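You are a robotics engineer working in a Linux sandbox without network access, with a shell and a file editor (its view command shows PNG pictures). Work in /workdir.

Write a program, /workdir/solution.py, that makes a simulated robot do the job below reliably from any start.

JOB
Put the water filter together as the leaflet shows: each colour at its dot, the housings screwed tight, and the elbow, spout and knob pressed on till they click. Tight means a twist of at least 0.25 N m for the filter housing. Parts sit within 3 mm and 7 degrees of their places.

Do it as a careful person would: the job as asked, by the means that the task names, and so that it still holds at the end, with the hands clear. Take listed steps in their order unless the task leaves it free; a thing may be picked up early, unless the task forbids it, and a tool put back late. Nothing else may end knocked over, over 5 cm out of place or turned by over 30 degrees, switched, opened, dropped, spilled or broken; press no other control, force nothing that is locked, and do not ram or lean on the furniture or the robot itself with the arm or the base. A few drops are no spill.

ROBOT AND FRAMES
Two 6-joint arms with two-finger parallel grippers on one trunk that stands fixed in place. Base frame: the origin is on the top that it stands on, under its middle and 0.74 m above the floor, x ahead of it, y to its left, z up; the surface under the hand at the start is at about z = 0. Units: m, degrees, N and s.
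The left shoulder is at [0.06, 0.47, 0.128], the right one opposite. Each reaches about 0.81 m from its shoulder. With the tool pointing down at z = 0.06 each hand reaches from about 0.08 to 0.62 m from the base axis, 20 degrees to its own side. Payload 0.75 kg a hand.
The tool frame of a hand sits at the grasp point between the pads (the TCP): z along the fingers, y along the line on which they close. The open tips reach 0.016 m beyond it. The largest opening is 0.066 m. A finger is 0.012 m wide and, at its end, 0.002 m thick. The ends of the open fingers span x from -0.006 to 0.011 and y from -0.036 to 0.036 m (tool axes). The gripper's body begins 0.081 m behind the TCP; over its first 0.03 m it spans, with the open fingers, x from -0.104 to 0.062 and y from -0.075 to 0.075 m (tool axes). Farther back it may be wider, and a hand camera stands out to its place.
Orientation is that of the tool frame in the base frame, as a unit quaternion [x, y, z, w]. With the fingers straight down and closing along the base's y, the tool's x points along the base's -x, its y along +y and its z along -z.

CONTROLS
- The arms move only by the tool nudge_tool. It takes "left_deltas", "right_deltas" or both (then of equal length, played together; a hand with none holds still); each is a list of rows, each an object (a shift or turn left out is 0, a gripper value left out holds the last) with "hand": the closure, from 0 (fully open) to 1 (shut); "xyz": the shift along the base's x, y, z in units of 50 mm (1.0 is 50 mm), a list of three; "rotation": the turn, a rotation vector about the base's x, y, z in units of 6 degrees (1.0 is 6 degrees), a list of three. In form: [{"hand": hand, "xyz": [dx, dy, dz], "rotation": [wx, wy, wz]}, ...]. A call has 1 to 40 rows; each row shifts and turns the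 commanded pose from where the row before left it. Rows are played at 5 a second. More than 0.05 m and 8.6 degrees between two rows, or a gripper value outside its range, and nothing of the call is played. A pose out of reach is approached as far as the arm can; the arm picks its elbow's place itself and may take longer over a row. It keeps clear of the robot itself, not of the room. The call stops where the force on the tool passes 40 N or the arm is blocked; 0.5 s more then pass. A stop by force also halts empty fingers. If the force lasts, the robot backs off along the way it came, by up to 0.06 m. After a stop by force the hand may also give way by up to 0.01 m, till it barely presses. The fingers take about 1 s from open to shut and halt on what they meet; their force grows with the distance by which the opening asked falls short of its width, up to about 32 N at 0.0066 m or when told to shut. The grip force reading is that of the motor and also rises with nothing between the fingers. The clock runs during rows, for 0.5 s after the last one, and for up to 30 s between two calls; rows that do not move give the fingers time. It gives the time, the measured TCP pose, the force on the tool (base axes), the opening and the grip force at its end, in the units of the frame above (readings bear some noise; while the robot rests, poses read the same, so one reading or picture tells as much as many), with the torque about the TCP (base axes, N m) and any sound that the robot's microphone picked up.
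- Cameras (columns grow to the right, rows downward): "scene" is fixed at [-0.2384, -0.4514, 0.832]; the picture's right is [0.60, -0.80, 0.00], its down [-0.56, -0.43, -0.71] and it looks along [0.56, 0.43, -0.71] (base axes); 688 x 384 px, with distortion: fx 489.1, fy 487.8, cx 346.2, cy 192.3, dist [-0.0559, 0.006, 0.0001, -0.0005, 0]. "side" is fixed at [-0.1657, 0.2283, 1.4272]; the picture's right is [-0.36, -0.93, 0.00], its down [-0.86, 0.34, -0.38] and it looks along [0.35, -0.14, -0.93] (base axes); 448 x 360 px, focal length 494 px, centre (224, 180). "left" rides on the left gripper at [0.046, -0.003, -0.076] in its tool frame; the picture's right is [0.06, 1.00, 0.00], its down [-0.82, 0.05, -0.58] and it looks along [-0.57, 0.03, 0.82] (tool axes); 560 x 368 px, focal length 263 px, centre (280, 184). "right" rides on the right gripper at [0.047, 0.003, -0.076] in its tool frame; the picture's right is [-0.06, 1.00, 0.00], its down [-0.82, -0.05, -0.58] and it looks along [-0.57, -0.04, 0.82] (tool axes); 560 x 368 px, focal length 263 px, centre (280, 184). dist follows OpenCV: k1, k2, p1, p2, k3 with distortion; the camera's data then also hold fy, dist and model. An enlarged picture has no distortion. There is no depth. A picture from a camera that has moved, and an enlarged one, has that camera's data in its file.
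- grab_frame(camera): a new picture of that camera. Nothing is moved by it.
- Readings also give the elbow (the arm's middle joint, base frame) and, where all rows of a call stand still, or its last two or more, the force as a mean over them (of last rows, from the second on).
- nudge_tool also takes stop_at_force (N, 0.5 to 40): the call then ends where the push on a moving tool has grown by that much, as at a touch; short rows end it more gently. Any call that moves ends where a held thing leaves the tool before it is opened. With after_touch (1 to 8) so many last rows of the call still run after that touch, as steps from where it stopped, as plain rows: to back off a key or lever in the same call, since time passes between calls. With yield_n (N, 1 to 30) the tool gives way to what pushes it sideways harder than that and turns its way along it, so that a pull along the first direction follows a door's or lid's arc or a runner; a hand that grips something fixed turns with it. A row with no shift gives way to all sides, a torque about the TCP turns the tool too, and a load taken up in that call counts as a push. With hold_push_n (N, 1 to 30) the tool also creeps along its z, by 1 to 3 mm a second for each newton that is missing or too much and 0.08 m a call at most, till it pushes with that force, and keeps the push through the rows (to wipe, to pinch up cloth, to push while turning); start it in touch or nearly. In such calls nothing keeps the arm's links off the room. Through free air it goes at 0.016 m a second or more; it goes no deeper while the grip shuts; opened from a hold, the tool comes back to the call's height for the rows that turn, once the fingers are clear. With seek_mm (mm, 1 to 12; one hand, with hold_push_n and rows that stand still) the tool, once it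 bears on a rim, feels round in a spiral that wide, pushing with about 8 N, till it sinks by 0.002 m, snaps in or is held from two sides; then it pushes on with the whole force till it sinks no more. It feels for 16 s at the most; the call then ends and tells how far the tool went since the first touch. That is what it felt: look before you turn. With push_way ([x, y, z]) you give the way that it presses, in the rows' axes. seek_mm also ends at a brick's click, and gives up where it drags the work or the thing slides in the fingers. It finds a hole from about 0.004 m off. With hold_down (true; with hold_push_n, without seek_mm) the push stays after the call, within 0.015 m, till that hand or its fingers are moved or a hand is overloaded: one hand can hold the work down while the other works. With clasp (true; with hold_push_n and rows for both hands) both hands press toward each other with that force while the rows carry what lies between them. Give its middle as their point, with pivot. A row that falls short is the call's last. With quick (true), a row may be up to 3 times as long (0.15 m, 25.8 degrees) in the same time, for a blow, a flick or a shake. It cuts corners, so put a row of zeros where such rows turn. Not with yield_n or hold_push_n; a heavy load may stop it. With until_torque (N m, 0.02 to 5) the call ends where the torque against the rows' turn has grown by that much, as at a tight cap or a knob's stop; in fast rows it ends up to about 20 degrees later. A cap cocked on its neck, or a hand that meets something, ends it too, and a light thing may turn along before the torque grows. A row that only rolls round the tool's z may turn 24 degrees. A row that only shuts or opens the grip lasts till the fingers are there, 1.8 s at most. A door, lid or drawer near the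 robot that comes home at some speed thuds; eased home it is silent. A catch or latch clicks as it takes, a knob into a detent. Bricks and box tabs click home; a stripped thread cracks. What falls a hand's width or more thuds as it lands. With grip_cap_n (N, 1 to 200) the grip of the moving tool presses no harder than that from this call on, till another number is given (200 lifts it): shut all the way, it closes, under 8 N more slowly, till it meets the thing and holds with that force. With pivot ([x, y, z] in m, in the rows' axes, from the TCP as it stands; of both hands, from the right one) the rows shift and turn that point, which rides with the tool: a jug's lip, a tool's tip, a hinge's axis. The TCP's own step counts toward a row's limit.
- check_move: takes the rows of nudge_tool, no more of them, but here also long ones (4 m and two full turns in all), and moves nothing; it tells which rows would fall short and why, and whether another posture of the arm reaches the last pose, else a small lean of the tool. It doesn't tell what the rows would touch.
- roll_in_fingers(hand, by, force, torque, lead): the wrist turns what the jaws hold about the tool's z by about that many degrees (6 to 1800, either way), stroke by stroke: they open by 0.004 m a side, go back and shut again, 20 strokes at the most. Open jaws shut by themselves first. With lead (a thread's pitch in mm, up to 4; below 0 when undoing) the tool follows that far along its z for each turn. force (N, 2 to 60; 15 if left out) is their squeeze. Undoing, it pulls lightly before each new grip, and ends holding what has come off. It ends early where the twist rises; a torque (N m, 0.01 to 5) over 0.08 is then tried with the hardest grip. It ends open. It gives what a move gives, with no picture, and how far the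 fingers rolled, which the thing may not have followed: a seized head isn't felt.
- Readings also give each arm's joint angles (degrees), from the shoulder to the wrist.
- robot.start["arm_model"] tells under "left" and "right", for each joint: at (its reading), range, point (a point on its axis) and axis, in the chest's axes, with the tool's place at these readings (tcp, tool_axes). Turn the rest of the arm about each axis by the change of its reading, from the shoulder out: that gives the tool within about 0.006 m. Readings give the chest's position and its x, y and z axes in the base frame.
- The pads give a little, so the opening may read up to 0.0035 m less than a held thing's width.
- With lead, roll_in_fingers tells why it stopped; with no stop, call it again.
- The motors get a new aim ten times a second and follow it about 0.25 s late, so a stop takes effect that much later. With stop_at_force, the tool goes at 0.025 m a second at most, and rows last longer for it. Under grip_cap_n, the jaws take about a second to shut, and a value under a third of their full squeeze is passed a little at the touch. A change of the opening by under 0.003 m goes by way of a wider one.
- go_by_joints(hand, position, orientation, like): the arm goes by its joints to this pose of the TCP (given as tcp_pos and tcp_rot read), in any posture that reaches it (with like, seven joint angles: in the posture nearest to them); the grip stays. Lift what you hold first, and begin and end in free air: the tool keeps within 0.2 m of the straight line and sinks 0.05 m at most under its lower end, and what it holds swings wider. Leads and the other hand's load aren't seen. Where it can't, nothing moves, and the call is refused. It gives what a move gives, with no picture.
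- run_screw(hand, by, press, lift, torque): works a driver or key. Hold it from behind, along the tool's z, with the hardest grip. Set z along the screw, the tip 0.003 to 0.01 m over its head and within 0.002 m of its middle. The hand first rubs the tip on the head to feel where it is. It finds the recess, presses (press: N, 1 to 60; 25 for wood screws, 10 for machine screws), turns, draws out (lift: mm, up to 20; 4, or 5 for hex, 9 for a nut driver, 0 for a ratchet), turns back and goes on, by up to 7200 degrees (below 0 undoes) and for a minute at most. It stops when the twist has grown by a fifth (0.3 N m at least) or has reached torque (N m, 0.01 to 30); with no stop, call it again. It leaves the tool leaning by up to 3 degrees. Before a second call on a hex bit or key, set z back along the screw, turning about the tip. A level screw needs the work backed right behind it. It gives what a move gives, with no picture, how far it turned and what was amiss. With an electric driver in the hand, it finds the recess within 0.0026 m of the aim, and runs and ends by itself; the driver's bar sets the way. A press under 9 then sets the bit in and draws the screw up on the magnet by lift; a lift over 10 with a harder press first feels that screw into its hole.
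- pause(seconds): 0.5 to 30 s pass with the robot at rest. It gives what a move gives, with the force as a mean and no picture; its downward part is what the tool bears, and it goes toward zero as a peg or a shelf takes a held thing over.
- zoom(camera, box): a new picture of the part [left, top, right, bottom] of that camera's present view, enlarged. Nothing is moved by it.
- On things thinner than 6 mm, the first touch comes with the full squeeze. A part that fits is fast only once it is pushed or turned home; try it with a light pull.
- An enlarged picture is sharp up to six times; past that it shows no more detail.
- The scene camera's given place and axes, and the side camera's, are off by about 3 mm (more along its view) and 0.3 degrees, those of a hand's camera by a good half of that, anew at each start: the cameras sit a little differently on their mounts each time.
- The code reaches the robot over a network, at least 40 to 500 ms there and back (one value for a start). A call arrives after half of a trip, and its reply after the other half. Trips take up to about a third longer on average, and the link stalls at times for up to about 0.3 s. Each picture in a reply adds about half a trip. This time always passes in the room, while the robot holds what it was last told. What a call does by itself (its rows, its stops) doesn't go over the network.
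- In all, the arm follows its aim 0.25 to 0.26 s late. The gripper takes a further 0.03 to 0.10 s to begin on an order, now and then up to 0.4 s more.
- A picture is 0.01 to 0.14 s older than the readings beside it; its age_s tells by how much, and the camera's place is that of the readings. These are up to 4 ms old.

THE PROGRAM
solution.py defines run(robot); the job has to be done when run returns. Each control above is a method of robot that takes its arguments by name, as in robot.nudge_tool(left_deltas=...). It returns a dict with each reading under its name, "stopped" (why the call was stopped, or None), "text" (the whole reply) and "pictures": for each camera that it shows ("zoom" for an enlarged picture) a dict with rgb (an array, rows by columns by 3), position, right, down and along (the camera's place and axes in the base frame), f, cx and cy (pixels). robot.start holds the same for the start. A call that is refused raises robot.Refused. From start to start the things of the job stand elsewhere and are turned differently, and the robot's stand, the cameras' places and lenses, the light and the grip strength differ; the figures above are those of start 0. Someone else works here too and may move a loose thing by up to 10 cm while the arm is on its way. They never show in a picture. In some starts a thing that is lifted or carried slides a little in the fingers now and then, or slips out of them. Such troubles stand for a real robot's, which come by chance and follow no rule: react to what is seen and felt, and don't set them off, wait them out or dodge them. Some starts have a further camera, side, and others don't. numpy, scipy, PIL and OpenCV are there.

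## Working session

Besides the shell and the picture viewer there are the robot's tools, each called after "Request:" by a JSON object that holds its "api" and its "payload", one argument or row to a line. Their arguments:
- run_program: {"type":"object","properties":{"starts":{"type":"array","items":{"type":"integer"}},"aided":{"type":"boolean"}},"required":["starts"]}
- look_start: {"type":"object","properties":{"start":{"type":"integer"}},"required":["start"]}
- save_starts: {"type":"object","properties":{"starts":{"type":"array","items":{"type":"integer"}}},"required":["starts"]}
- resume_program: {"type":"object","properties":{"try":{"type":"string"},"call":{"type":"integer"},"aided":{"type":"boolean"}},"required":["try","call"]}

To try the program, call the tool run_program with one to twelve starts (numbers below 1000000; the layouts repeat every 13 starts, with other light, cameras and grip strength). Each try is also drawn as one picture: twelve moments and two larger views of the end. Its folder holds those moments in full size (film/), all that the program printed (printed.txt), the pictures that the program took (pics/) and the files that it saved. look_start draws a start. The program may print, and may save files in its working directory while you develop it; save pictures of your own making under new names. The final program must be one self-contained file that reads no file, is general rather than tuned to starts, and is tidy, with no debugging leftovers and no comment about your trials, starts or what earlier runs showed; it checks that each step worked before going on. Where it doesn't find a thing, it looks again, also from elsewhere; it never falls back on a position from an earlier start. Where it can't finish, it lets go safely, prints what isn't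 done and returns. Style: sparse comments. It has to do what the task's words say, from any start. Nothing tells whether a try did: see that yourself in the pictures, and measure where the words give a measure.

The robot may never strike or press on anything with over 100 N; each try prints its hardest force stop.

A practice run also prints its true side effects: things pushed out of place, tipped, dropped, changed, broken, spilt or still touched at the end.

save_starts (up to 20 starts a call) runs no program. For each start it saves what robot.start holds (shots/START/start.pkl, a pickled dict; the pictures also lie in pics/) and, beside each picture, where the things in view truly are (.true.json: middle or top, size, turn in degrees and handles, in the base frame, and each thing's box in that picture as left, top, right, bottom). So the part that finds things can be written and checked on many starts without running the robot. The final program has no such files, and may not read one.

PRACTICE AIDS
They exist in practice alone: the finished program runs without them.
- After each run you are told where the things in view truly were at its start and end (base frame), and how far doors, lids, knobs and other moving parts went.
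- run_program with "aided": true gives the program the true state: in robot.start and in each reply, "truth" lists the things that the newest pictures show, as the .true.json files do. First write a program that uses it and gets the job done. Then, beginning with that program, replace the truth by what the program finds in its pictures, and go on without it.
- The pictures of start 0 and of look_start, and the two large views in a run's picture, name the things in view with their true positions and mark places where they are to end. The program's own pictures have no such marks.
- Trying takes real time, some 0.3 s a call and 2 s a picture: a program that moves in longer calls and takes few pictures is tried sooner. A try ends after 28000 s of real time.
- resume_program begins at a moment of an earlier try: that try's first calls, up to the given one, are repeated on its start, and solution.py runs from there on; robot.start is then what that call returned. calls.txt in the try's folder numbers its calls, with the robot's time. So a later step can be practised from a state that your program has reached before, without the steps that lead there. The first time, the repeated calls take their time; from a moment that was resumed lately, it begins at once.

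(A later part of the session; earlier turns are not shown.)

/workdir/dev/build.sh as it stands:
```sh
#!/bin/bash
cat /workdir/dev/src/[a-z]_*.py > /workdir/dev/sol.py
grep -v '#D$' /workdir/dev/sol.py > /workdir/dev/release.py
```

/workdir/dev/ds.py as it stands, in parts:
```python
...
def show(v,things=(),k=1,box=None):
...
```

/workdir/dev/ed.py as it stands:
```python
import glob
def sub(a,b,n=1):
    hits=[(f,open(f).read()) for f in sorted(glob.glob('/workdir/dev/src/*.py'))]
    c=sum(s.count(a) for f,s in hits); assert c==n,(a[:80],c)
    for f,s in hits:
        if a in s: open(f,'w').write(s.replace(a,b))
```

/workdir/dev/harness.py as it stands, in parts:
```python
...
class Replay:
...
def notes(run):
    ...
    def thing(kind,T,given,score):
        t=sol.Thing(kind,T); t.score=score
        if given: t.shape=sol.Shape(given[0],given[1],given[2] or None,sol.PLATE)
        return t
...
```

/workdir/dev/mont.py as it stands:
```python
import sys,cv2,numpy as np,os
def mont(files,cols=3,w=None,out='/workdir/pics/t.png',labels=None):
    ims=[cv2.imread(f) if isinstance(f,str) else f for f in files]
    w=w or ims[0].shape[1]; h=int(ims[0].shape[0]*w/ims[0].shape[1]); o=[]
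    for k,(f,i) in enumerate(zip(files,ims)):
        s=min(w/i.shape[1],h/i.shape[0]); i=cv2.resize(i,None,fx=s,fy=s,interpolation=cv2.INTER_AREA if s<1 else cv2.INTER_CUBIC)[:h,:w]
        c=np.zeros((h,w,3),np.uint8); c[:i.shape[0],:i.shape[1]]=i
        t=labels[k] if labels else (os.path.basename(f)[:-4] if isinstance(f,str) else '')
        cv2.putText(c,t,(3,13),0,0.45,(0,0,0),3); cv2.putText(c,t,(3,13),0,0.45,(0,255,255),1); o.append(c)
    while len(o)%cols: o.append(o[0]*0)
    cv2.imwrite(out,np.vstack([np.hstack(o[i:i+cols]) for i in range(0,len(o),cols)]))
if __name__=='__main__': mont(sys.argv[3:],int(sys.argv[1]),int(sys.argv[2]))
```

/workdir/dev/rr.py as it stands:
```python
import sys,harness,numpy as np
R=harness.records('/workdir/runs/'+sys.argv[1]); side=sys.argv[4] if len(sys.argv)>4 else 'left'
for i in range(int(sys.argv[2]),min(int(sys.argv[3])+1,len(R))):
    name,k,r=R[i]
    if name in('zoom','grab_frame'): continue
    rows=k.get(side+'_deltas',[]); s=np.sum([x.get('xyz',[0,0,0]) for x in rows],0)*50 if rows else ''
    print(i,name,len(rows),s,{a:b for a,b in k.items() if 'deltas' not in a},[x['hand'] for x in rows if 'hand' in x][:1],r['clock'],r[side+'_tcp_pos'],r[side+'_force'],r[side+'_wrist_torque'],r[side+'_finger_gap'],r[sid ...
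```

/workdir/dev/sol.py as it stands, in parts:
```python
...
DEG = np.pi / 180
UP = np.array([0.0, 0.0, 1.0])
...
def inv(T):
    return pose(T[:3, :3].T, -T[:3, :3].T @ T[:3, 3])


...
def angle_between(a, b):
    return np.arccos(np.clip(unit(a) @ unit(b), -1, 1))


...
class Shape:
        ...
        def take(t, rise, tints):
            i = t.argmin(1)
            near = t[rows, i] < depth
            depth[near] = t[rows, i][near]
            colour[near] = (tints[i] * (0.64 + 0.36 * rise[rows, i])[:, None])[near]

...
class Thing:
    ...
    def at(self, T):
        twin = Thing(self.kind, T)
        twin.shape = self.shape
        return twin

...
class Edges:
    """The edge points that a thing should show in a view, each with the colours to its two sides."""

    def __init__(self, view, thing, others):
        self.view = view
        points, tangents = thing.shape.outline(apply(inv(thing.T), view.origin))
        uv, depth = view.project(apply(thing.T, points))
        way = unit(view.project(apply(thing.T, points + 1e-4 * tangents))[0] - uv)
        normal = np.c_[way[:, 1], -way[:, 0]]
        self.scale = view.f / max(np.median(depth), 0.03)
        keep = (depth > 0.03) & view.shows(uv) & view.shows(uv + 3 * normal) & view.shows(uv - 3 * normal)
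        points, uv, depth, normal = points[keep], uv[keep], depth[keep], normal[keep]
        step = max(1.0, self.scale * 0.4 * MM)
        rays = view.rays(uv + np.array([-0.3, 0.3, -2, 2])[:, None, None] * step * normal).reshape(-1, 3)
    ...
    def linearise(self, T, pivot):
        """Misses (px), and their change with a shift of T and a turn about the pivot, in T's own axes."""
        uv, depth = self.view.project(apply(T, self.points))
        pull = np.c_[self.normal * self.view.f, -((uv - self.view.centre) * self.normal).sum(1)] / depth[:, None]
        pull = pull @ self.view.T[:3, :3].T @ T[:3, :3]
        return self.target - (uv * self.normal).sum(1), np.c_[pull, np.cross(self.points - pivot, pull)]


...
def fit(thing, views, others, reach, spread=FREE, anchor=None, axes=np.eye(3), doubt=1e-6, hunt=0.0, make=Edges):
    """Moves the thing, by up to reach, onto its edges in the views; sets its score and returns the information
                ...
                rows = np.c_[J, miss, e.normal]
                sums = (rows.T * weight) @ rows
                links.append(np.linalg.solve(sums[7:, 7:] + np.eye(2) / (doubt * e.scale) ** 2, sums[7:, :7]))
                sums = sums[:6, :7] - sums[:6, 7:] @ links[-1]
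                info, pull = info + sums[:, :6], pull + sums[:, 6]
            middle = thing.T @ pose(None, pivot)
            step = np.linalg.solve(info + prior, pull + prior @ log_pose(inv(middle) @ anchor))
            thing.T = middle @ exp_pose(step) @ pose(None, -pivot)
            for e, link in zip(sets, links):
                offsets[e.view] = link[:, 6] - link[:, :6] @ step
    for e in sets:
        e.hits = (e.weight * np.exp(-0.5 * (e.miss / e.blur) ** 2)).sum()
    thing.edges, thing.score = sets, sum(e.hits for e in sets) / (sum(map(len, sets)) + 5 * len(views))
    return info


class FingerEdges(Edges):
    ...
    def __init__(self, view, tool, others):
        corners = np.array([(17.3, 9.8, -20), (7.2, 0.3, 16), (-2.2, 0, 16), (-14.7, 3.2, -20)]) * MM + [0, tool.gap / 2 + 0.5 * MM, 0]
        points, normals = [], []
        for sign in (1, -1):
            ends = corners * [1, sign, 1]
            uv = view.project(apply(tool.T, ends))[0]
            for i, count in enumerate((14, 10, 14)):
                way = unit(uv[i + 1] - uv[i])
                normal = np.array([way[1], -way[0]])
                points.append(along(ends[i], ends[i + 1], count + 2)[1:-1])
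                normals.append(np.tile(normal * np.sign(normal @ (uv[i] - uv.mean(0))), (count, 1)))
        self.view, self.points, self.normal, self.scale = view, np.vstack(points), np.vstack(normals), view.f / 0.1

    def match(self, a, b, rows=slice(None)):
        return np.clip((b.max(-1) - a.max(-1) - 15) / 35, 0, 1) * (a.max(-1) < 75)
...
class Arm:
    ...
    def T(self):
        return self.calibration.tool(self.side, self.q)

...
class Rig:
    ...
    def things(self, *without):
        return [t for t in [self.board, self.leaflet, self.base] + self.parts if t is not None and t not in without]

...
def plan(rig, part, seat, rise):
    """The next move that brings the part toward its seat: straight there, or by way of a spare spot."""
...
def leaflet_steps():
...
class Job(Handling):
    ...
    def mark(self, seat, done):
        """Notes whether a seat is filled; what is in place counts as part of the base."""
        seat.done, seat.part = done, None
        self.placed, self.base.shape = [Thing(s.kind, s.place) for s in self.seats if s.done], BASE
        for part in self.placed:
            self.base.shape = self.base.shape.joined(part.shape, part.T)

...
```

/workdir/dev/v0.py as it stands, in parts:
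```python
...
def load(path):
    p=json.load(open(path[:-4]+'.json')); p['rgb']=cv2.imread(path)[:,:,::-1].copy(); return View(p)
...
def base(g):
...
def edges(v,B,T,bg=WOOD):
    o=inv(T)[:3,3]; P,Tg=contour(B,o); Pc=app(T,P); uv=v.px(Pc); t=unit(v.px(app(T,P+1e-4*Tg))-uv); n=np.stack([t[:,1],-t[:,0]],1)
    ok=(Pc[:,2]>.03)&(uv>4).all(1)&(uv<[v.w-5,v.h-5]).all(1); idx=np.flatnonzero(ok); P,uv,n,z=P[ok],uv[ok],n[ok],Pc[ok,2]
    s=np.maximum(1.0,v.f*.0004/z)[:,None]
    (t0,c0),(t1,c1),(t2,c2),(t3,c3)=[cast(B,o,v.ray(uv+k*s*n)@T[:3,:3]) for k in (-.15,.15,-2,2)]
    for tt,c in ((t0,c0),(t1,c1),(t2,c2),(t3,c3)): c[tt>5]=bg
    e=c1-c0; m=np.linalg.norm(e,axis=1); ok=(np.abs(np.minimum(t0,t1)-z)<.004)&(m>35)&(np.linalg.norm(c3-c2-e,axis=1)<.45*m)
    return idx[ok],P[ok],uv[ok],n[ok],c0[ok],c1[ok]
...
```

View /workdir/pics/t.png

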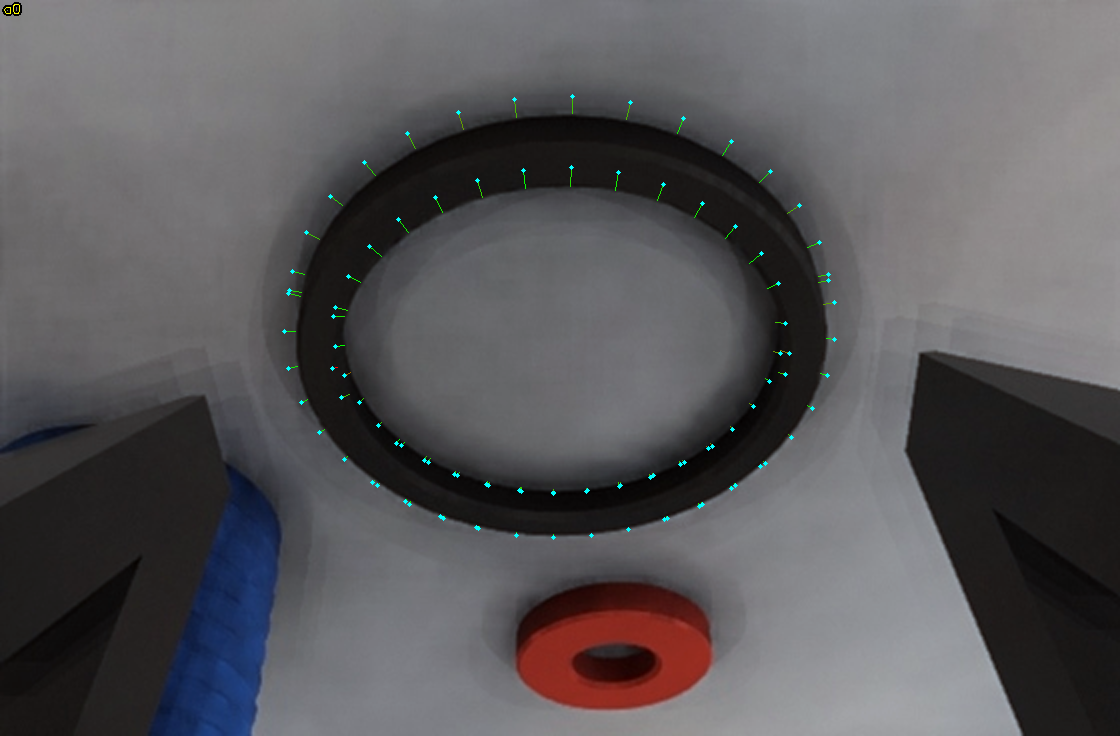

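```bash
cd /workdir/dev; cat > t23.py <<'EOF'
import sol,inspect,re
from sol import *
import harness,sys,ds
src=inspect.getsource(sol.fit).replace("            for e, link in zip(sets, links):","            print(stage,thing.T[:3,3]*1e3,step*1e3,np.abs(sets[0].miss).mean(),offsets[views[0]])\n            for e, link in zip(sets, links):")
exec(src,sol.__dict__)
for k,tag,v,t,o in harness.notes('036_start1'):
    if k in (20,):
        print(v.T,v.centre, np.linalg.det(t.T[:3,:3]), t.T[:3,:3].T@t.T[:3,:3])
        sol.fit(t,[v],o,.005,[.008,.008,.008,.1,.1,.2])
    if k>20: break
EOF
python t23.py
```

```text
[[-0.975 -0.098 -0.201  0.148]
 [-0.221  0.536  0.815  0.095]
 [ 0.028  0.839 -0.544  0.084]
 [ 0.     0.     0.     1.   ]] [284.1 301.8] 0.9999999999999993 [[ 1.  0.  0.]
 [ 0.  1. -0.]
 [ 0. -0.  1.]]
0 [128.735 171.763  -0.11 ] [ -0.647   2.527  -2.116 -19.544  -4.81    0.174] 4.293088605126564 [0. 0.]
0 [128.711 171.941  -0.257] [-0.02   0.182 -0.146 -1.329  1.007 -0.372] 1.1439050056160693 [ 0. -0.]
0 [128.711 171.959  -0.272] [ 0.002  0.018 -0.014 -0.095  0.291  0.028] 1.140880338139296 [-0. -0.]
1 [128.668 172.15   -0.44 ] [-0.038  0.18  -0.167  4.915  1.77  -0.27 ] 0.8245528658416319 [-0. -0.]
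1 [128.665 172.163  -0.452] [-0.002  0.012 -0.011  0.308  0.174  0.133] 0.830676825907246 [-0.  0.]
1 [128.665 172.164  -0.452] [-0.     0.001 -0.001  0.018  0.015  0.121] 0.8322345307688627 [-0.  0.]
2 [128.653 172.146  -0.416] [-0.013 -0.018  0.036  0.111 -0.098  0.433] 0.593870180873617 [-0.  0.]
2 [128.652 172.145  -0.412] [-0.001 -0.001  0.004  0.009 -0.01   0.114] 0.593779351498167 [-0.  0.]
2 [128.652 172.145  -0.411] [-0.    -0.     0.    -0.002 -0.     0.084] 0.5940557951337262 [-0.  0.]
3 [128.653 172.133  -0.391] [-0.    -0.011  0.02  -0.48  -0.383  0.383] 0.5452343337845189 [-0.  0.]
3 [128.654 172.13   -0.385] [ 0.    -0.002  0.006 -0.208 -0.109  0.135] 0.5429886199314962 [-0.  0.]
3 [128.654 172.13   -0.383] [ 0.     0.     0.002 -0.106 -0.02   0.147] 0.5423684748434501 [-0.  0.]
4 [128.654 172.123  -0.371] [ 0.    -0.006  0.012 -0.322  0.064 -0.863] 0.5411034109350993 [-0.  0.]
4 [128.654 172.122  -0.367] [ 0.    -0.001  0.003 -0.134  0.062 -2.326] 0.5400077139886612 [0. 0.]
4 [128.654 172.121  -0.365] [ 0.001 -0.001  0.003 -0.067  0.044 -6.484] 0.5399040997951072 [0. 0.]
```

```bash
cd /workdir/dev; cat > e.py <<'EOF'
from ed import sub
sub('''    """The edge points that a thing should show in a view, each with the colours to its two sides."""

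    def __init__(self, view, thing, others):
        self.view = view
''','''    """The edge points that a thing should show in a view, each with the colours to its two sides."""

    def __init__(self, view, thing, others):
        self.view, self.twist_shows = view, thing.shape.box is not None or len(thing.shape.tube) > 0
''')
sub("np.c_[pull, np.cross(self.points - pivot, pull)]","np.c_[pull, np.cross(self.points - pivot, pull) * [1, 1, self.twist_shows]]")
sub("""np.vstack(normals), view.f / 0.1
""","""np.vstack(normals), view.f / 0.1
        self.twist_shows = True
""")
EOF
python e.py && ./build.sh; cd ../runs; grep -v ' trim \|  low \|  turn' 036_start2/out.txt | sed -n '/^ck c163/,/^ck c246/p;/^ck c474/,/^ck c525/p' | cut -c1-150
```

```text
ck c163
163@191 PLAN seal [85.,31.] left True 1.36 21.94 22.00 [39.3,311.5,2.9]
167@199[15] sight seal 0.80 [2.3,3.6,2.2] z 2.60 tilt 0.08
170@201[16] sight seal 0.52 [-1.3,-1.2,1.4] z 4.05 tilt 1.20
174@206 grip -1.30 [-0.3,-0.3,-2.3] [-0.1,-0.3,-2.7] gap 52.70 28.30
178@216[17] held seal 0.77 [0.816,0.216,-1.365] [-1.,1.,-8.2]
178@216[18] base 0.72 3.08 [-0.3,-0.1,0.1] [0.4,0.,-1.7]
190@231 enter 0.95 [0.4,-0.,9.9] 0.20 [-0.9,2.7,7.]
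192@231[19] held seal 0.58 [-0.1,0.3,1.2] [0.3,12.,-2.5]
195@233[20] held seal 0.73 [-0.1,-0.3,-1.8] [-0.3,4.1,7.6]
195@233[21] base 0.73 0.90 [-0.1,-0.1,-0.3] [0.4,0.,-1.7]
202@241 enter 1.44 [0.5,-0.5,10.4] 0.45 [-1.2,2.6,7.7]
204@241[22] held seal 0.59 [1.225,0.115,-1.291] [0.,13.2,0.5]
Trouble: the seal does not go in.
205@244 TROUBLE the seal does not go in [409.2,-55.3,60.,52.8] [381.4,-478.7,283.7,65.8]
ck c205
209@248[23] held seal 0.63 [0.31,-0.018,-0.212] [-0.2,0.9,0.1]
223@262[24] base 0.64 0.53 [-0.,0.1,-0.] [0.4,0.,-1.7]
223@262[25] seated seal 0.57 [0.1,0.,-0.7] [-0.1,-0.5,0.3]
223@262 DONE seal
227@264[26] base 0.59 3.11 [0.2,0.1,0.3] [0.4,0.,-1.7]
227@264[27] seated seal 0.63 [-0.2,0.2,-1.] [-0.2,0.,0.1]
227@264 DONE seal
ck c227
227@264 PLAN seal [85.,31.] right True 1.14 42.72 10.00 [220.9,-18.6,38.4]
232@274[28] sight seal 0.16 [1.,-4.4,0.1] z 37.02 tilt 50.90
Trouble: the seal is not where it was.
232@274 TROUBLE the seal is not where it was [382.3,466.2,286.3,65.9] [231.4,-44.,65.2,65.8]
ck c232
246@294 found seal 0.81 [217.9,-7.3,14.6] 0.11
ck c246
ck c474
474@547 PLAN mineral cartridge [85.,31.] left True 1.10 22.24 22.00 [258.3,438.7,31.]
478@553[78] sight mineral cartridge 0.65 [0.5,3.8,-2.] z -1.85 tilt 0.21
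481@555[79] sight mineral cartridge 0.57 [-0.6,-0.2,0.1] z -1.78 tilt 0.40
486@561 grip 0.88 [-0.6,0.2,0.9] [-0.5,0.6,0.6] gap 34.60 29.30
490@569[80] held mineral cartridge 0.79 [-2.4,0.1,2.] [0.1,-1.4,1.4]
490@569[81] nobase
Trouble: the base is not where it was.
490@569 TROUBLE the base is not where it was [410.7,-57.9,135.1,34.6] [371.3,-479.3,284.4,43.6]
ck c490
494@574[82] held mineral cartridge 0.79 [0.1,0.,-0.2] [-0.,-0.,-2.6]
512@593[83] base 0.58 1.20 [0.1,0.1,0.] [0.4,0.,-1.7]
512@593[84] seated carbon cartridge 0.74 [0.305,0.113,-0.326] [0.2,-0.6,-2.3]
512@593 DONE carbon cartridge
516@596[85] base 0.55 1.00 [0.2,0.,0.2] [0.4,0.,-1.7]
516@596[86] seated sediment cartridge 0.81 [0.,-0.2,-0.3] [-0.2,-0.1,-0.]
516@596 DONE sediment cartridge
521@602[87] base 0.66 3.81 [0.1,0.3,-0.1] [0.4,0.,-1.7]
521@602[88] seated washer 0.35 [-0.2,-0.,0.7] [-0.1,-0.7,0.]
521@602 DONE washer
ck c521
521@602 PLAN mineral cartridge [85.,31.] right True 0.08 0.00 0.00 [260.7,-21.2,42.9]
525@607[89] sight mineral cartridge 0.00 [20.,2.9,-0.] z 12.00 tilt 0.00
Trouble: the mineral cartridge is not where it was.
525@607 TROUBLE the mineral cartridge is not where it was [379.9,463.4,284.6,65.8] [261.8,-19.9,91.4,49.6]
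ck c525
```

```bash
cd /workdir/runs; python ../dev/mont.py 3 520 036_start2/fits/{019,022,028,081,089}* $(ls 036_start10/fits/*nobase* | head -3) $(ls 036_start7/fits/*upright* | tail -1); grep -v ' trim \|  low \|  turn' 036_start7/out.txt | sed -n '/^ck c868/,/^ck c953/p' | cut -c1-150
```

```text
ck c868
868@938 strokes left 4.00 150.00
873@946[138] sight housing 0.58 [-1.1,1.8,0.2] z 49.78 tilt 1.46
874@947 ASTRAY [0.4,-0.4,9.7] [0.1,0.8,0.4] [2.5,-3.,1.4]
878@952[139] upright 0.59 [0.562,-1.004,-0.592]
886@967[140] upright 0.61 [0.1,0.3,-0.7]
895@983[141] upright 0.61 [-0.3,-0.4,-0.9]
902@998[142] upright 0.62 [-0.,0.1,-0.7]
910@1013[143] upright 0.57 [-0.,0.,-0.9]
918@1029[144] upright 0.57 [-0.2,-0.,-0.9]
934@1050[145] upright 0.21 [-0.4,0.4,-0.3]
Trouble: the housing is not where it was.
934@1050 TROUBLE the housing is not where it was [400.2,39.4,118.5,66.] [370.2,-466.5,283.9,66.1]
ck c934
945@1058[146] nobase
Trouble: the base is not where it was.
945@1058 TROUBLE the base is not where it was [368.5,75.1,221.5,66.] [370.2,-466.5,283.9,66.1]
ck c945
953@1063[147] nobase
Trouble: the base is not where it was.
953@1063 TROUBLE the base is not where it was [371.7,74.6,220.7,66.] [370.2,-466.5,284.,66.1]
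ck c953
```

View /workdir/pics/t.png

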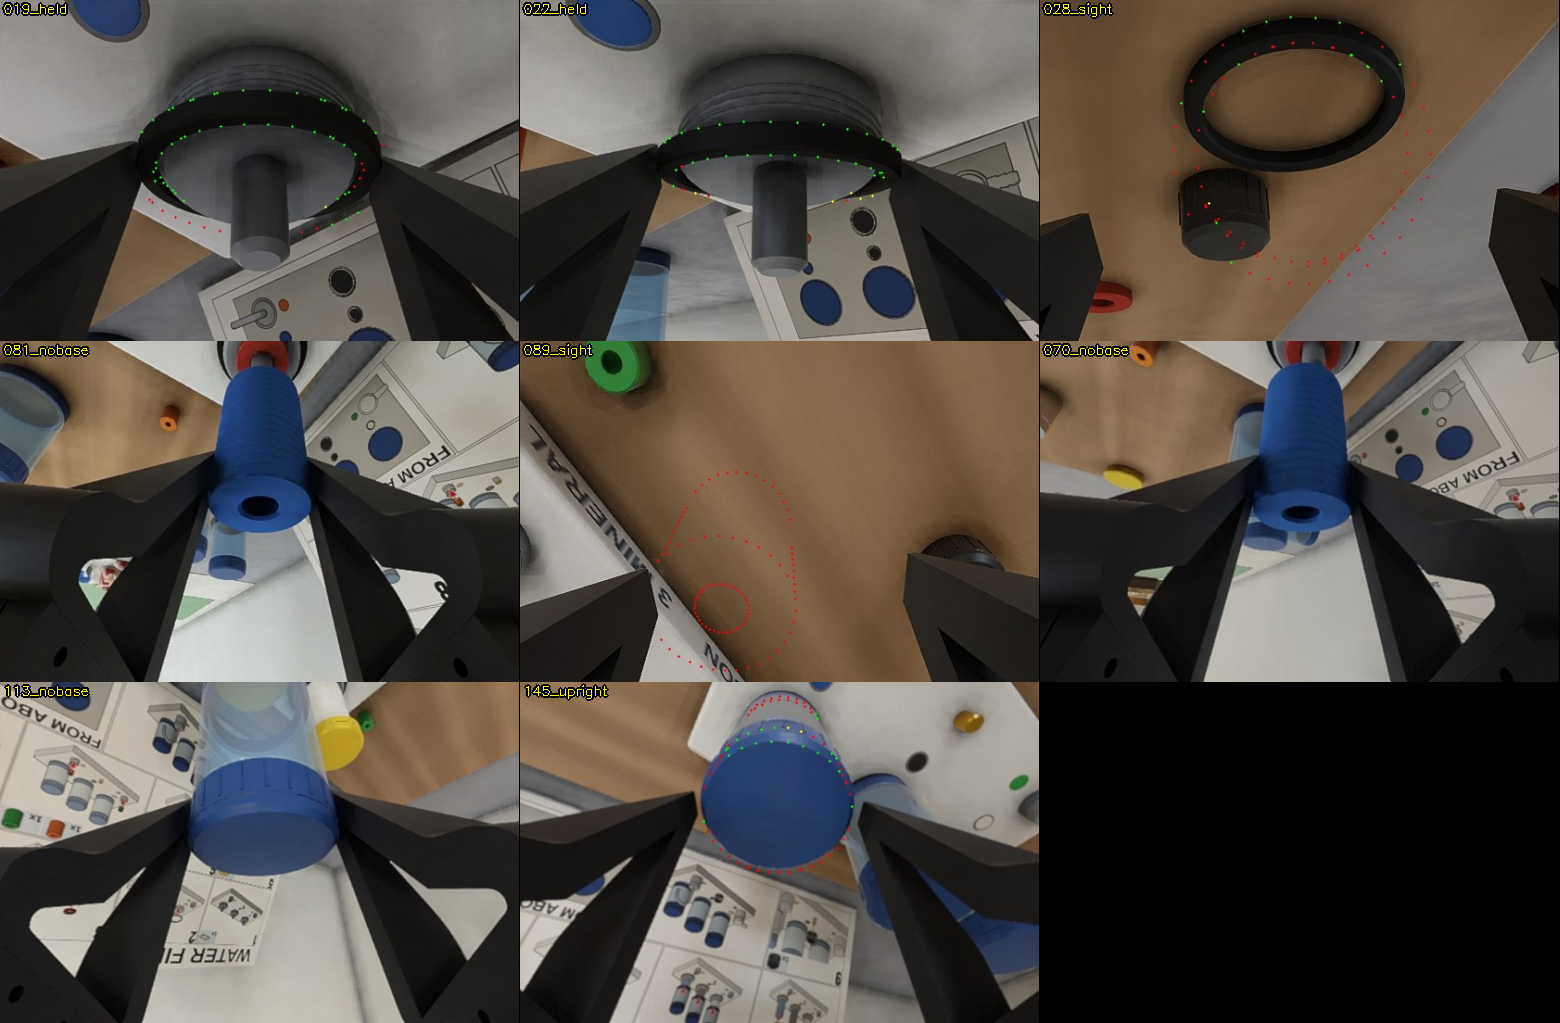

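```bash
cd /workdir/runs; python ../dev/mont.py 3 520 036_start7/fits/{146,147}* 036_start7/film/*11*; ls 036_start7/film; grep -v ' trim \|  low ' 036_start7/out.txt | sed -n '/upright 0.57 \[-0.2/,/^ck c934/p' | cut -c1-150; grep 'found mineral' 036_start2/out.txt; grep 'found hous' 036_start10/out.txt; python ../dev/rr.py 036_start10 1186 1193 left | cut -c1-260
```

```text
00_0s.png
01_31s.png
02_96s.png
03_138s.png
04_194s.png
05_268s.png
06_416s.png
07_574s.png
08_713s.png
09_837s.png
10_1030s.png
11_1162s.png
918@1029[144] upright 0.57 [-0.2,-0.,-0.9]
922@1035   turn 224.39 0.10 [4.9,-8.9,1.4] [0.947,-1.281,-1.152] 53.20
923@1036   turn 214.39 0.11 [4.7,-5.6,-0.5] [0.988,-1.2,-1.214] 53.20
924@1037   turn 204.39 0.06 [-3.4,2.6,-4.7] [-1.1,-1.1,-0.3] 53.20
925@1038   turn 194.39 0.10 [-6.5,6.2,-0.5] [-1.5,-1.3,-1.3] 53.20
926@1039   turn 184.39 0.10 [-3.,2.4,0.1] [-1.4,-1.3,-1.2] 53.20
927@1040   turn 174.39 0.09 [-3.9,3.9,-0.1] [-1.4,-1.3,-1.3] 53.20
928@1041   turn 164.39 0.09 [-7.2,6.4,0.4] [-1.4,-1.4,-1.5] 53.20
929@1042   turn 154.39 0.13 [-6.6,7.3,-0.4] [-1.2,-1.4,-1.7] 53.20
930@1043   turn 144.39 0.13 [-6.7,6.4,0.7] [-1.1,-1.5,-1.6] 53.20
931@1044   turn 134.39 0.09 [-8.4,8.2,-0.2] [-0.9,-1.5,-1.7] 53.20
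934@1050[145] upright 0.21 [-0.4,0.4,-0.3]
Trouble: the housing is not where it was.
934@1050 TROUBLE the housing is not where it was [400.2,39.4,118.5,66.] [370.2,-466.5,283.9,66.1]
ck c934
95@96 found mineral cartridge 0.57 [258.3,438.7,31.] 0.25
559@646 found mineral cartridge 0.68 [213.4,-100.8,42.4] 0.06
92@78 found housing 0.69 [498.2,-265.4,56.3] 0.14
92@78 found housing 0.67 [448.4,-174.6,56.2] 0.20
92@78 found housing 0.58 [581.7,-351.8,30.] 93.42
955@1106 found housing 0.70 [582.,-353.,27.5] 90.23
1024@1151 found housing 0.60 [582.,-352.3,26.8] 89.98
1094@1205 found housing 0.71 [581.3,-352.2,28.1] 89.92
1164@1260 found housing 0.54 [582.3,-352.2,26.7] 89.70
1262@1345 found housing 0.60 [581.8,-352.6,27.] 90.23
1332@1399 found housing 0.67 [581.1,-352.,29.] 90.49
1402@1453 found housing 0.67 [581.3,-352.2,28.3] 90.55
1502@1541 found housing 0.71 [582.7,-352.4,26.2] 89.56
1572@1595 found housing 0.63 [581.4,-352.1,28.9] 91.55
1187 nudge_tool 5 [ -96.937 -144.792   -4.252] {} [] 1294.2 [0.1106, 0.1462, 0.2509] [0.1, 3.7, -1.8] [0.04, 0.0, -0.02] 0.0661 0.0 None {}
1189 nudge_tool 4 [134.063  83.694  -0.087] {} [] 1295.9 [0.2459, 0.2244, 0.2534] [1.2, -3.1, 0.8] [-0.01, -0.02, 0.05] 0.0661 0.0 None {}
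1191 nudge_tool 9 [124.116 331.723  50.523] {} [] 1298.9 [0.372, 0.5466, 0.3019] [-1.7, -0.1, -1.9] [-0.01, 0.0, -0.01] 0.0661 0.0 stopped in row 9 (left hand): the force on the tool passed its limit at 40 N (the readings are from after the stop); the commande
1192 go_by_joints 0  {'hand': 'left', 'position': [0.3715345263480638, 0.5464837487976486, 0.3088164619121433], 'like': [13.992318186868062, -7.487977045687994, 0.0, 84.35844748170666, -0.32458673491915035, 100.62867900033953, 0.4857270163467808], 'orientation
1193 nudge_tool 1 [0 0 0] {} [0.0] 1300.6 [0.3719, 0.5462, 0.3019] [0.6, 0.1, -0.7] [0.03, 0.03, 0.03] 0.0661 0.0 None {'stops so far': '1, the hardest at 40 N'}
```

View /workdir/runs/036_start10/film.png

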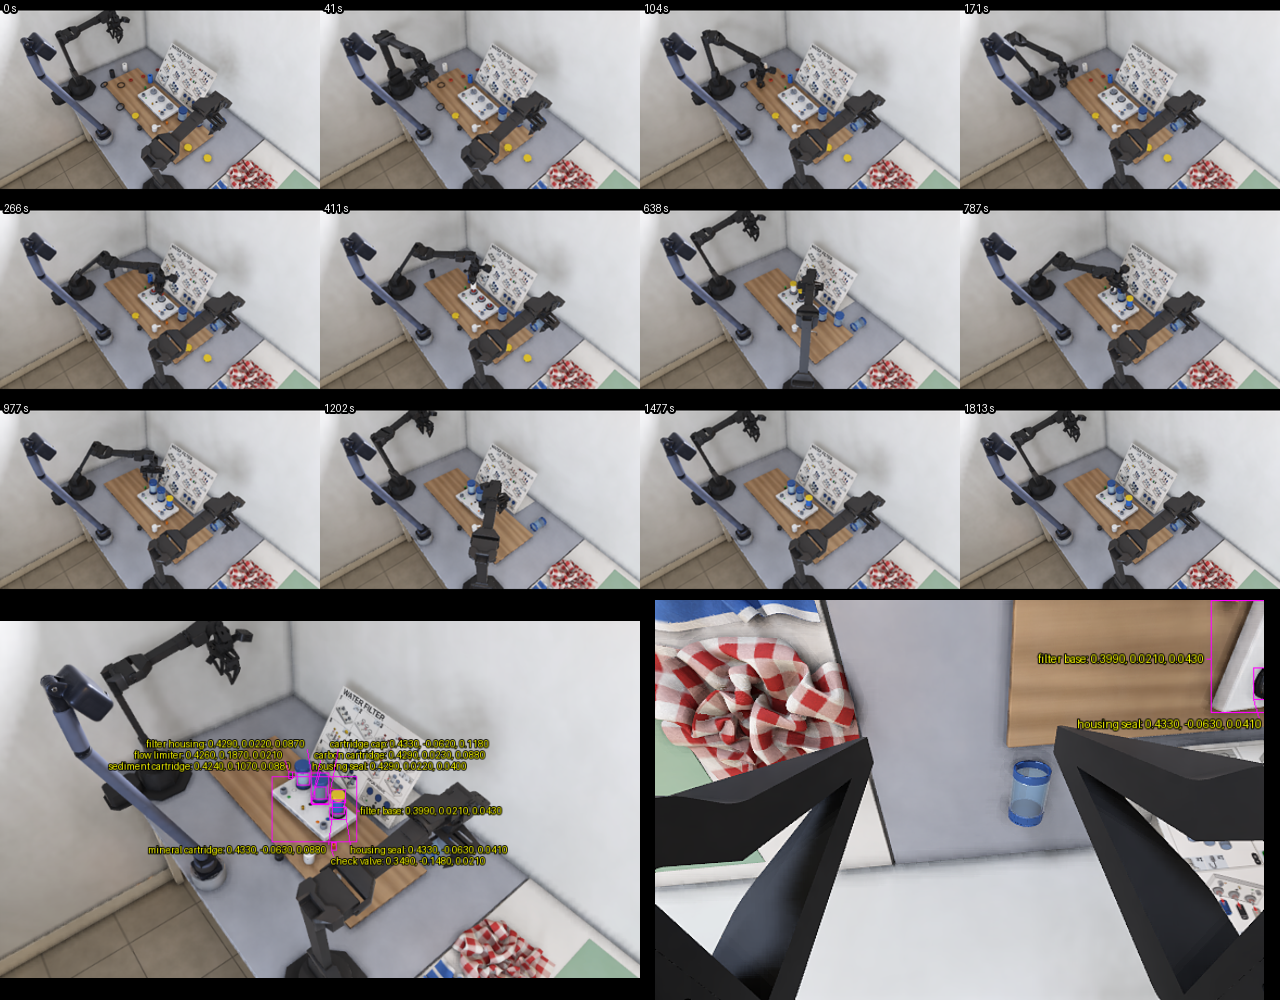

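```bash
cd /workdir/dev; (python t4.py "[1,2,3,5,6]" > /tmp/t4a.txt 2>&1 &  /usr/bin/time -v python t4.py "[7,8,10,11,12]" > /tmp/t4b.txt 2>&1; wait; python t4.py "[0,4,9]" >> /tmp/t4a.txt); cat /tmp/t4a.txt; grep -E '^[0-9]|Maximum res' /tmp/t4b.txt
cat > t24.py <<'EOF'
from ds import *
import sys,sol
for s in eval(sys.argv[1]):
    rig,views=pickle.load(open(f'/tmp/found{s}.pkl','rb')); t0=time.time()
    for t in rig.things(): t.shape=Thing(t.kind,t.T).shape
    rig.__class__=Job; rig.steps=leaflet_steps(); rig.seats=sum(rig.steps,[]); rig.tried=[]; rig.lost=[]; rig.floor=0
    out=[]
    for seat in rig.seats:
        w=''
        for _ in range(5):
            loose=[t for t in rig.parts if t.kind==seat.kind]
            if not loose: w+='NONE'; break
            move,part=rig.choose(seat) if hasattr(rig,'choose') else min([(plan(rig,t,rig.base.T@seat.place,seat.rise),t) for t in loose],key=lambda m:m[0].cost)
            if move.arm is None: w+=f'FAIL{(part.centre*1e3).round()}t{angle_between(part.axis,UP)/DEG:.0f}'; rig.parts.remove(part); break
            w+=f"{'' if part.kind==seat.kind else '*'}{move.arm.side[0]}{angle_between(move.take[:3,2],-UP)/DEG:.0f}/{angle_between(move.put[:3,2],-UP)/DEG:.0f}"
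            part.T=move.put@inv(move.take)@move.start.part.T
            if move.final: rig.parts.remove(part); w+=f'({move.cost:.1f})'*bool(move.cost>2.5); break
            w+='>'
        rig.mark(seat,True); out.append(seat.kind[:2]+':'+w)
    print(s,round(time.time()-t0),'s',*out,flush=True)
EOF
python t24.py "range(0,13,2)" > /tmp/a.txt & python t24.py "range(1,13,2)"; wait; cat /tmp/a.txt
```

```text
1 [0.367 0.018] 22 s hous:0.72? hous:0.64 hous:0.64? cap:0.64 cap:0.64 cap:0.61 mine:0.58 wash:0.50 wash:0.46 wash:0.35 flow:0.43 chec:0.45 carb:0.77 seal:0.83 seal:0.63 seal:0.57 knob:0.56? sedi:0.78 elbo:0.74? spou:0.80?
2 [0.314 0.014] 23 s hous:0.77? hous:0.69 hous:0.65 cap:0.57 cap:0.54 cap:0.51 mine:0.57 wash:0.47 wash:0.39 wash:0.39? flow:0.46 chec:0.46 carb:0.82 seal:0.89 seal:0.57 seal:0.53 knob:0.52? sedi:0.74 elbo:0.71? spou:0.79?
3 [0.364 0.017] 22 s hous:0.73? hous:0.65 hous:0.64? cap:0.53 cap:0.50 cap:0.49 mine:0.57 wash:0.56 wash:0.54 wash:0.46 flow:0.51 chec:0.38 carb:0.83 seal:0.74 seal:0.70 seal:0.66 knob:0.53? sedi:0.74 elbo:0.70? spou:0.77?
5 [0.366 0.014] 18 s hous:0.71?t90 hous:0.68 hous:0.66?t90 cap:0.67 cap:0.55 cap:0.54 mine:0.57 wash:0.44 wash:0.40 wash:0.39 flow:0.42 chec:0.38 carb:0.79 seal:0.77 seal:0.72 seal:0.63 knob:0.61? sedi:0.78 elbo:0.80? spou:0.80?
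6 [0.315 0.016] 28 s hous:0.66 hous:0.61? hous:0.61?t90 cap:0.59 cap:0.58 cap:0.53 mine:0.47 wash:0.53 wash:0.48 wash:0.41 flow:0.40 chec:0.36 carb:0.80 seal:0.86 seal:0.76 seal:0.55 knob:0.61? sedi:0.75 elbo:0.80? spou:0.82?
0 [0.367 0.02 ] 34 s hous:0.72? hous:0.62 hous:0.60? cap:0.63 cap:0.62 cap:0.43 mine:0.56 wash:0.53 wash:0.52 wash:0.34 flow:0.41 chec:0.35 carb:0.82 seal:0.73 seal:0.56 seal:0.54 knob:0.58?t34 sedi:0.78 elbo:0.58?t86 spou:0.75?
4 [0.309 0.015] 19 s hous:0.64 hous:0.61? hous:0.56?t90 cap:0.64 cap:0.43 cap:0.36 mine:0.47!e9,t90/90 wash:0.46 wash:0.30!e6,t0/0 wash:0.30!e6,t27/29 flow:0.36 chec:0.48 carb:0.75 seal:0.66 seal:0.62 seal:0.57 knob:0.76? sedi:0.76 elbo:0.70? spou:0.77?
9 [0.365 0.018] 21 s hous:0.71 hous:0.65? hous:0.61?t89 cap:0.67 cap:0.66 cap:0.61 mine:0.56 wash:0.55 wash:0.55 wash:0.53 flow:0.41 chec:0.33!e3,t92/90 carb:0.82 seal:0.81 seal:0.63 seal:0.62 knob:0.59?t90 sedi:0.78 elbo:0.76? spou:0.71?
1 17 s se:l0/0 se:l8/8 se:r8/8 wa:l0/0 wa:l8/8 wa:l0/0>r0/0 se:l1/0 ca:l15/15 mi:l0/0>r8/8 ca:l15/15 ca:r1/22 ca:r8/8 ho:r29/29 ho:r0/0>l8/8 ho:r15/15 fl:l0/0 ch:r0/0 el:r29/29 sp:r16/15 kn:l8/8
3 15 s se:l0/0 se:l8/8 se:l6/20>r0/0 wa:l0/0 wa:l8/8 wa:l8/8>r0/0 se:l0/0 ca:l37/52>l15/15 mi:l29/29 ca:l22/22 ca:r22/22 ca:r8/8 ho:r29/29 ho:r0/0>l8/8 ho:r15/15 fl:l0/0 ch:r0/0 el:r29/29 sp:r10/10 kn:l8/8
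5 16 s se:l0/0 se:l8/8 se:l6/20>r0/0 wa:l0/0 wa:l8/8 wa:l0/0>r0/0 se:l0/0 ca:l15/15 mi:l29/29 ca:l8/8 ca:r22/22 ca:r22/8 ho:r29/29 ho:r46/44>l8/8 ho:FAIL[ 573. -290.   24.]t90 fl:l37/52>l0/0 ch:l22/22 el:r0/0>l8/8 sp:r15/15 kn:l8/8
7 30 s se:l0/0 se:l0/0 se:l15/8 wa:l0/0 wa:l8/8 wa:l6/40>l0/0 se:l0/0 ca:l1/0 mi:l8/8 ca:l0/0 ca:r0/0>l0/0 ca:r15/15 ho:r15/15>l0/0 ho:r15/15>l0/0 ho:r22/22 fl:l0/0 ch:r36/52>l0/0 el:r8/8>l8/8 sp:r10/10>l15/15 kn:l8/8
9 20 s se:l0/0 se:l8/8 se:l10/10>r0/0 wa:l0/0 wa:l8/8 wa:l10/10>r0/0 se:l0/0 ca:l15/15 mi:l11/10>r8/8 ca:l8/8 ca:r22/22 ca:r8/8 ho:r29/29 ho:r8/8>l8/8 ho:r38/52>r15/15 fl:r0/0>l0/0 ch:r40/52>r0/0 el:r0/0>l8/8 sp:r15/15 kn:FAIL[202. -37.  13.]t90
11 16 s se:l0/0 se:l8/8 se:l10/10>r0/0 wa:l0/0 wa:l8/8 wa:l20/20>r0/0 se:l0/0 ca:l15/15 mi:l29/29 ca:r0/0>l0/0 ca:r9/22 ca:r8/8 ho:r29/29 ho:r0/0>l8/8 ho:r15/15 fl:l0/0 ch:r0/0 el:r10/10>l8/8 sp:r15/15 kn:l8/8
0 15 s se:l0/0 se:l8/8 se:l30/30>r0/0 wa:l0/0 wa:l8/8 wa:l34/8>r0/0 se:l1/0 ca:l10/10 mi:l29/29 ca:l22/10 ca:r22/22 ca:r15/15 ho:r29/29 ho:r0/0>l8/8 ho:r15/15 fl:r22/22>l0/0 ch:r0/0 el:r35/52>l8/8 sp:r15/15 kn:l26/8
2 18 s se:l0/0 se:l0/0 se:l22/22 wa:l0/0 wa:l0/0 wa:l20/20>r0/0 se:l0/0 ca:l8/8 mi:l22/22 ca:r10/10>l0/0 ca:l11/15 ca:r13/22 ho:r29/29 ho:r0/0>l0/0 ho:r15/15 fl:l8/8 ch:r8/8 el:r0/0>l8/8 sp:r15/15 kn:l8/8
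4 18 s se:l15/0 se:l13/8 se:l7/22 wa:l0/0 wa:l27/0 wa:l20/20>r0/0 se:l1/0 ca:l47/44>l8/8 mi:l39/52>r0/0 ca:l7/22 ca:r10/10 ca:r14/20 ho:r22/22 ho:r0/0>l0/0 ho:r47/44>r8/8 fl:l0/0 ch:l15/15 el:r22/22 sp:r10/10 kn:l1/0
6 17 s se:l0/0 se:l0/0 se:l22/22 wa:l0/0 wa:l0/0 wa:l20/20>r0/0 se:l21/20 ca:l29/60>l8/8 mi:l22/22 ca:r0/0>l0/0 ca:r15/15 ca:r0/0 ho:r22/22 ho:r8/8>l0/0 ho:r46/44>r8/8 fl:l1/0 ch:r15/15 el:l15/15 sp:r15/15 kn:l8/8
8 20 s se:l0/0 se:l8/8 se:l0/0>r0/0 wa:l0/0 wa:l8/8 wa:l19/22>r0/0 se:l1/0 ca:l15/15 mi:l29/29 ca:r0/0>l0/0 ca:r5/22 ca:r8/8 ho:r29/29 ho:r0/0>l8/8 ho:r46/44>r15/15 fl:l0/0 ch:r0/0 el:r0/0>l8/8 sp:r10/10 kn:l8/8
10 9 s se:l0/0 se:l7/8 se:l3/20>r0/0 wa:l0/0 wa:l8/8 wa:l22/22>r0/0 se:l1/0 ca:l15/15 mi:l29/29 ca:l0/0 ca:r22/22 ca:r8/8 ho:r29/29 ho:r8/8>l8/8 ho:FAIL[ 584. -353.   26.]t90 fl:l0/0 ch:r0/0 el:l22/22 sp:r15/15 kn:l8/8
12 20 s se:r22/22 se:l8/8 se:l12/8 wa:l0/0>r0/0 wa:l8/8 wa:l20/20>l0/0 se:l29/29 ca:l15/15 mi:l0/0 ca:r0/0 ca:r0/0 ca:r6/15 ho:r0/0 ho:r46/44>r0/0 ho:FAIL[ 529. -235.   25.]t90 fl:l0/0>r0/0 ch:l0/0 el:r15/15 sp:r0/0>r29/29 kn:r8/8
```

```bash
cd /workdir/dev; cat > t23.py <<'EOF'
from sol import *
import harness,sys,ds,sol
for k,tag,v,t,o in harness.notes('036_start7'):
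    if tag=='upright' and k>136:
        u=t.at(t.T); fit(u,[v],o,0.004,[0.003, 0.003, 0.001, 0.003, 0.003, 0.01]); w=t.at(t.T); fit(w,[v],o,0.004,[0.004, 0.004, 0.004, 0.05, 0.05, 0.01])
        print(k,round(t.score,2),t.T[:3,3]*1e3,round(u.score,2),u.T[:3,3]*1e3,round(w.score,2),w.T[:3,3]*1e3,w.axis)
        if k==145: cv2.imwrite('/tmp/a0.png',ds.show(v,[w]))
    if k in (146,147):
        u=t.at(t.T); fit(u,[v],o,0.005); print(k,u.score,len(u.edges[0]),(u.T-t.T)[:3,3]*1e3);  cv2.imwrite(f'/tmp/a{k-145}.png',ds.show(v,[u]))
    if k>147: break
EOF
python t23.py; python mont.py 3 520 /tmp/a0.png /tmp/a1.png /tmp/a2.png
```

```text
139 0.59 [397.885  37.957  49.191] 0.58 [397.852  37.917  49.178] 0.64 [397.138  36.624  49.364] [0.027 0.001 1.   ]
140 0.61 [397.986  38.29   48.465] 0.59 [397.993  38.265  48.455] 0.62 [397.235  37.077  48.657] [ 0.027 -0.001  1.   ]
141 0.61 [397.682  37.926  47.607] 0.58 [397.675  37.892  47.57 ] 0.61 [397.11   36.579  47.74 ] [0.025 0.001 1.   ]
142 0.62 [397.661  38.067  46.88 ] 0.6 [397.658  38.004  46.864] 0.6 [397.522  37.809  46.892] [ 0.02  -0.011  1.   ]
143 0.57 [397.632  38.086  45.936] 0.53 [397.612  38.096  45.728] 0.61 [397.24   36.76   45.959] [0.024 0.004 1.   ]
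144 0.57 [397.467  38.061  45.078] 0.56 [397.431  38.048  45.026] 0.54 [397.317  37.948  45.039] [ 0.022 -0.012  1.   ]
145 0.21 [397.064  38.431  44.772] 0.23 [397.14   38.658  43.749] 0.55 [394.713  36.379  41.926] [0.053 0.014 0.998]
146 0.341406373112126 217 [-0.777  0.456  2.273]
147 0.3525433510676202 207 [-0.181  0.781  2.687]
```

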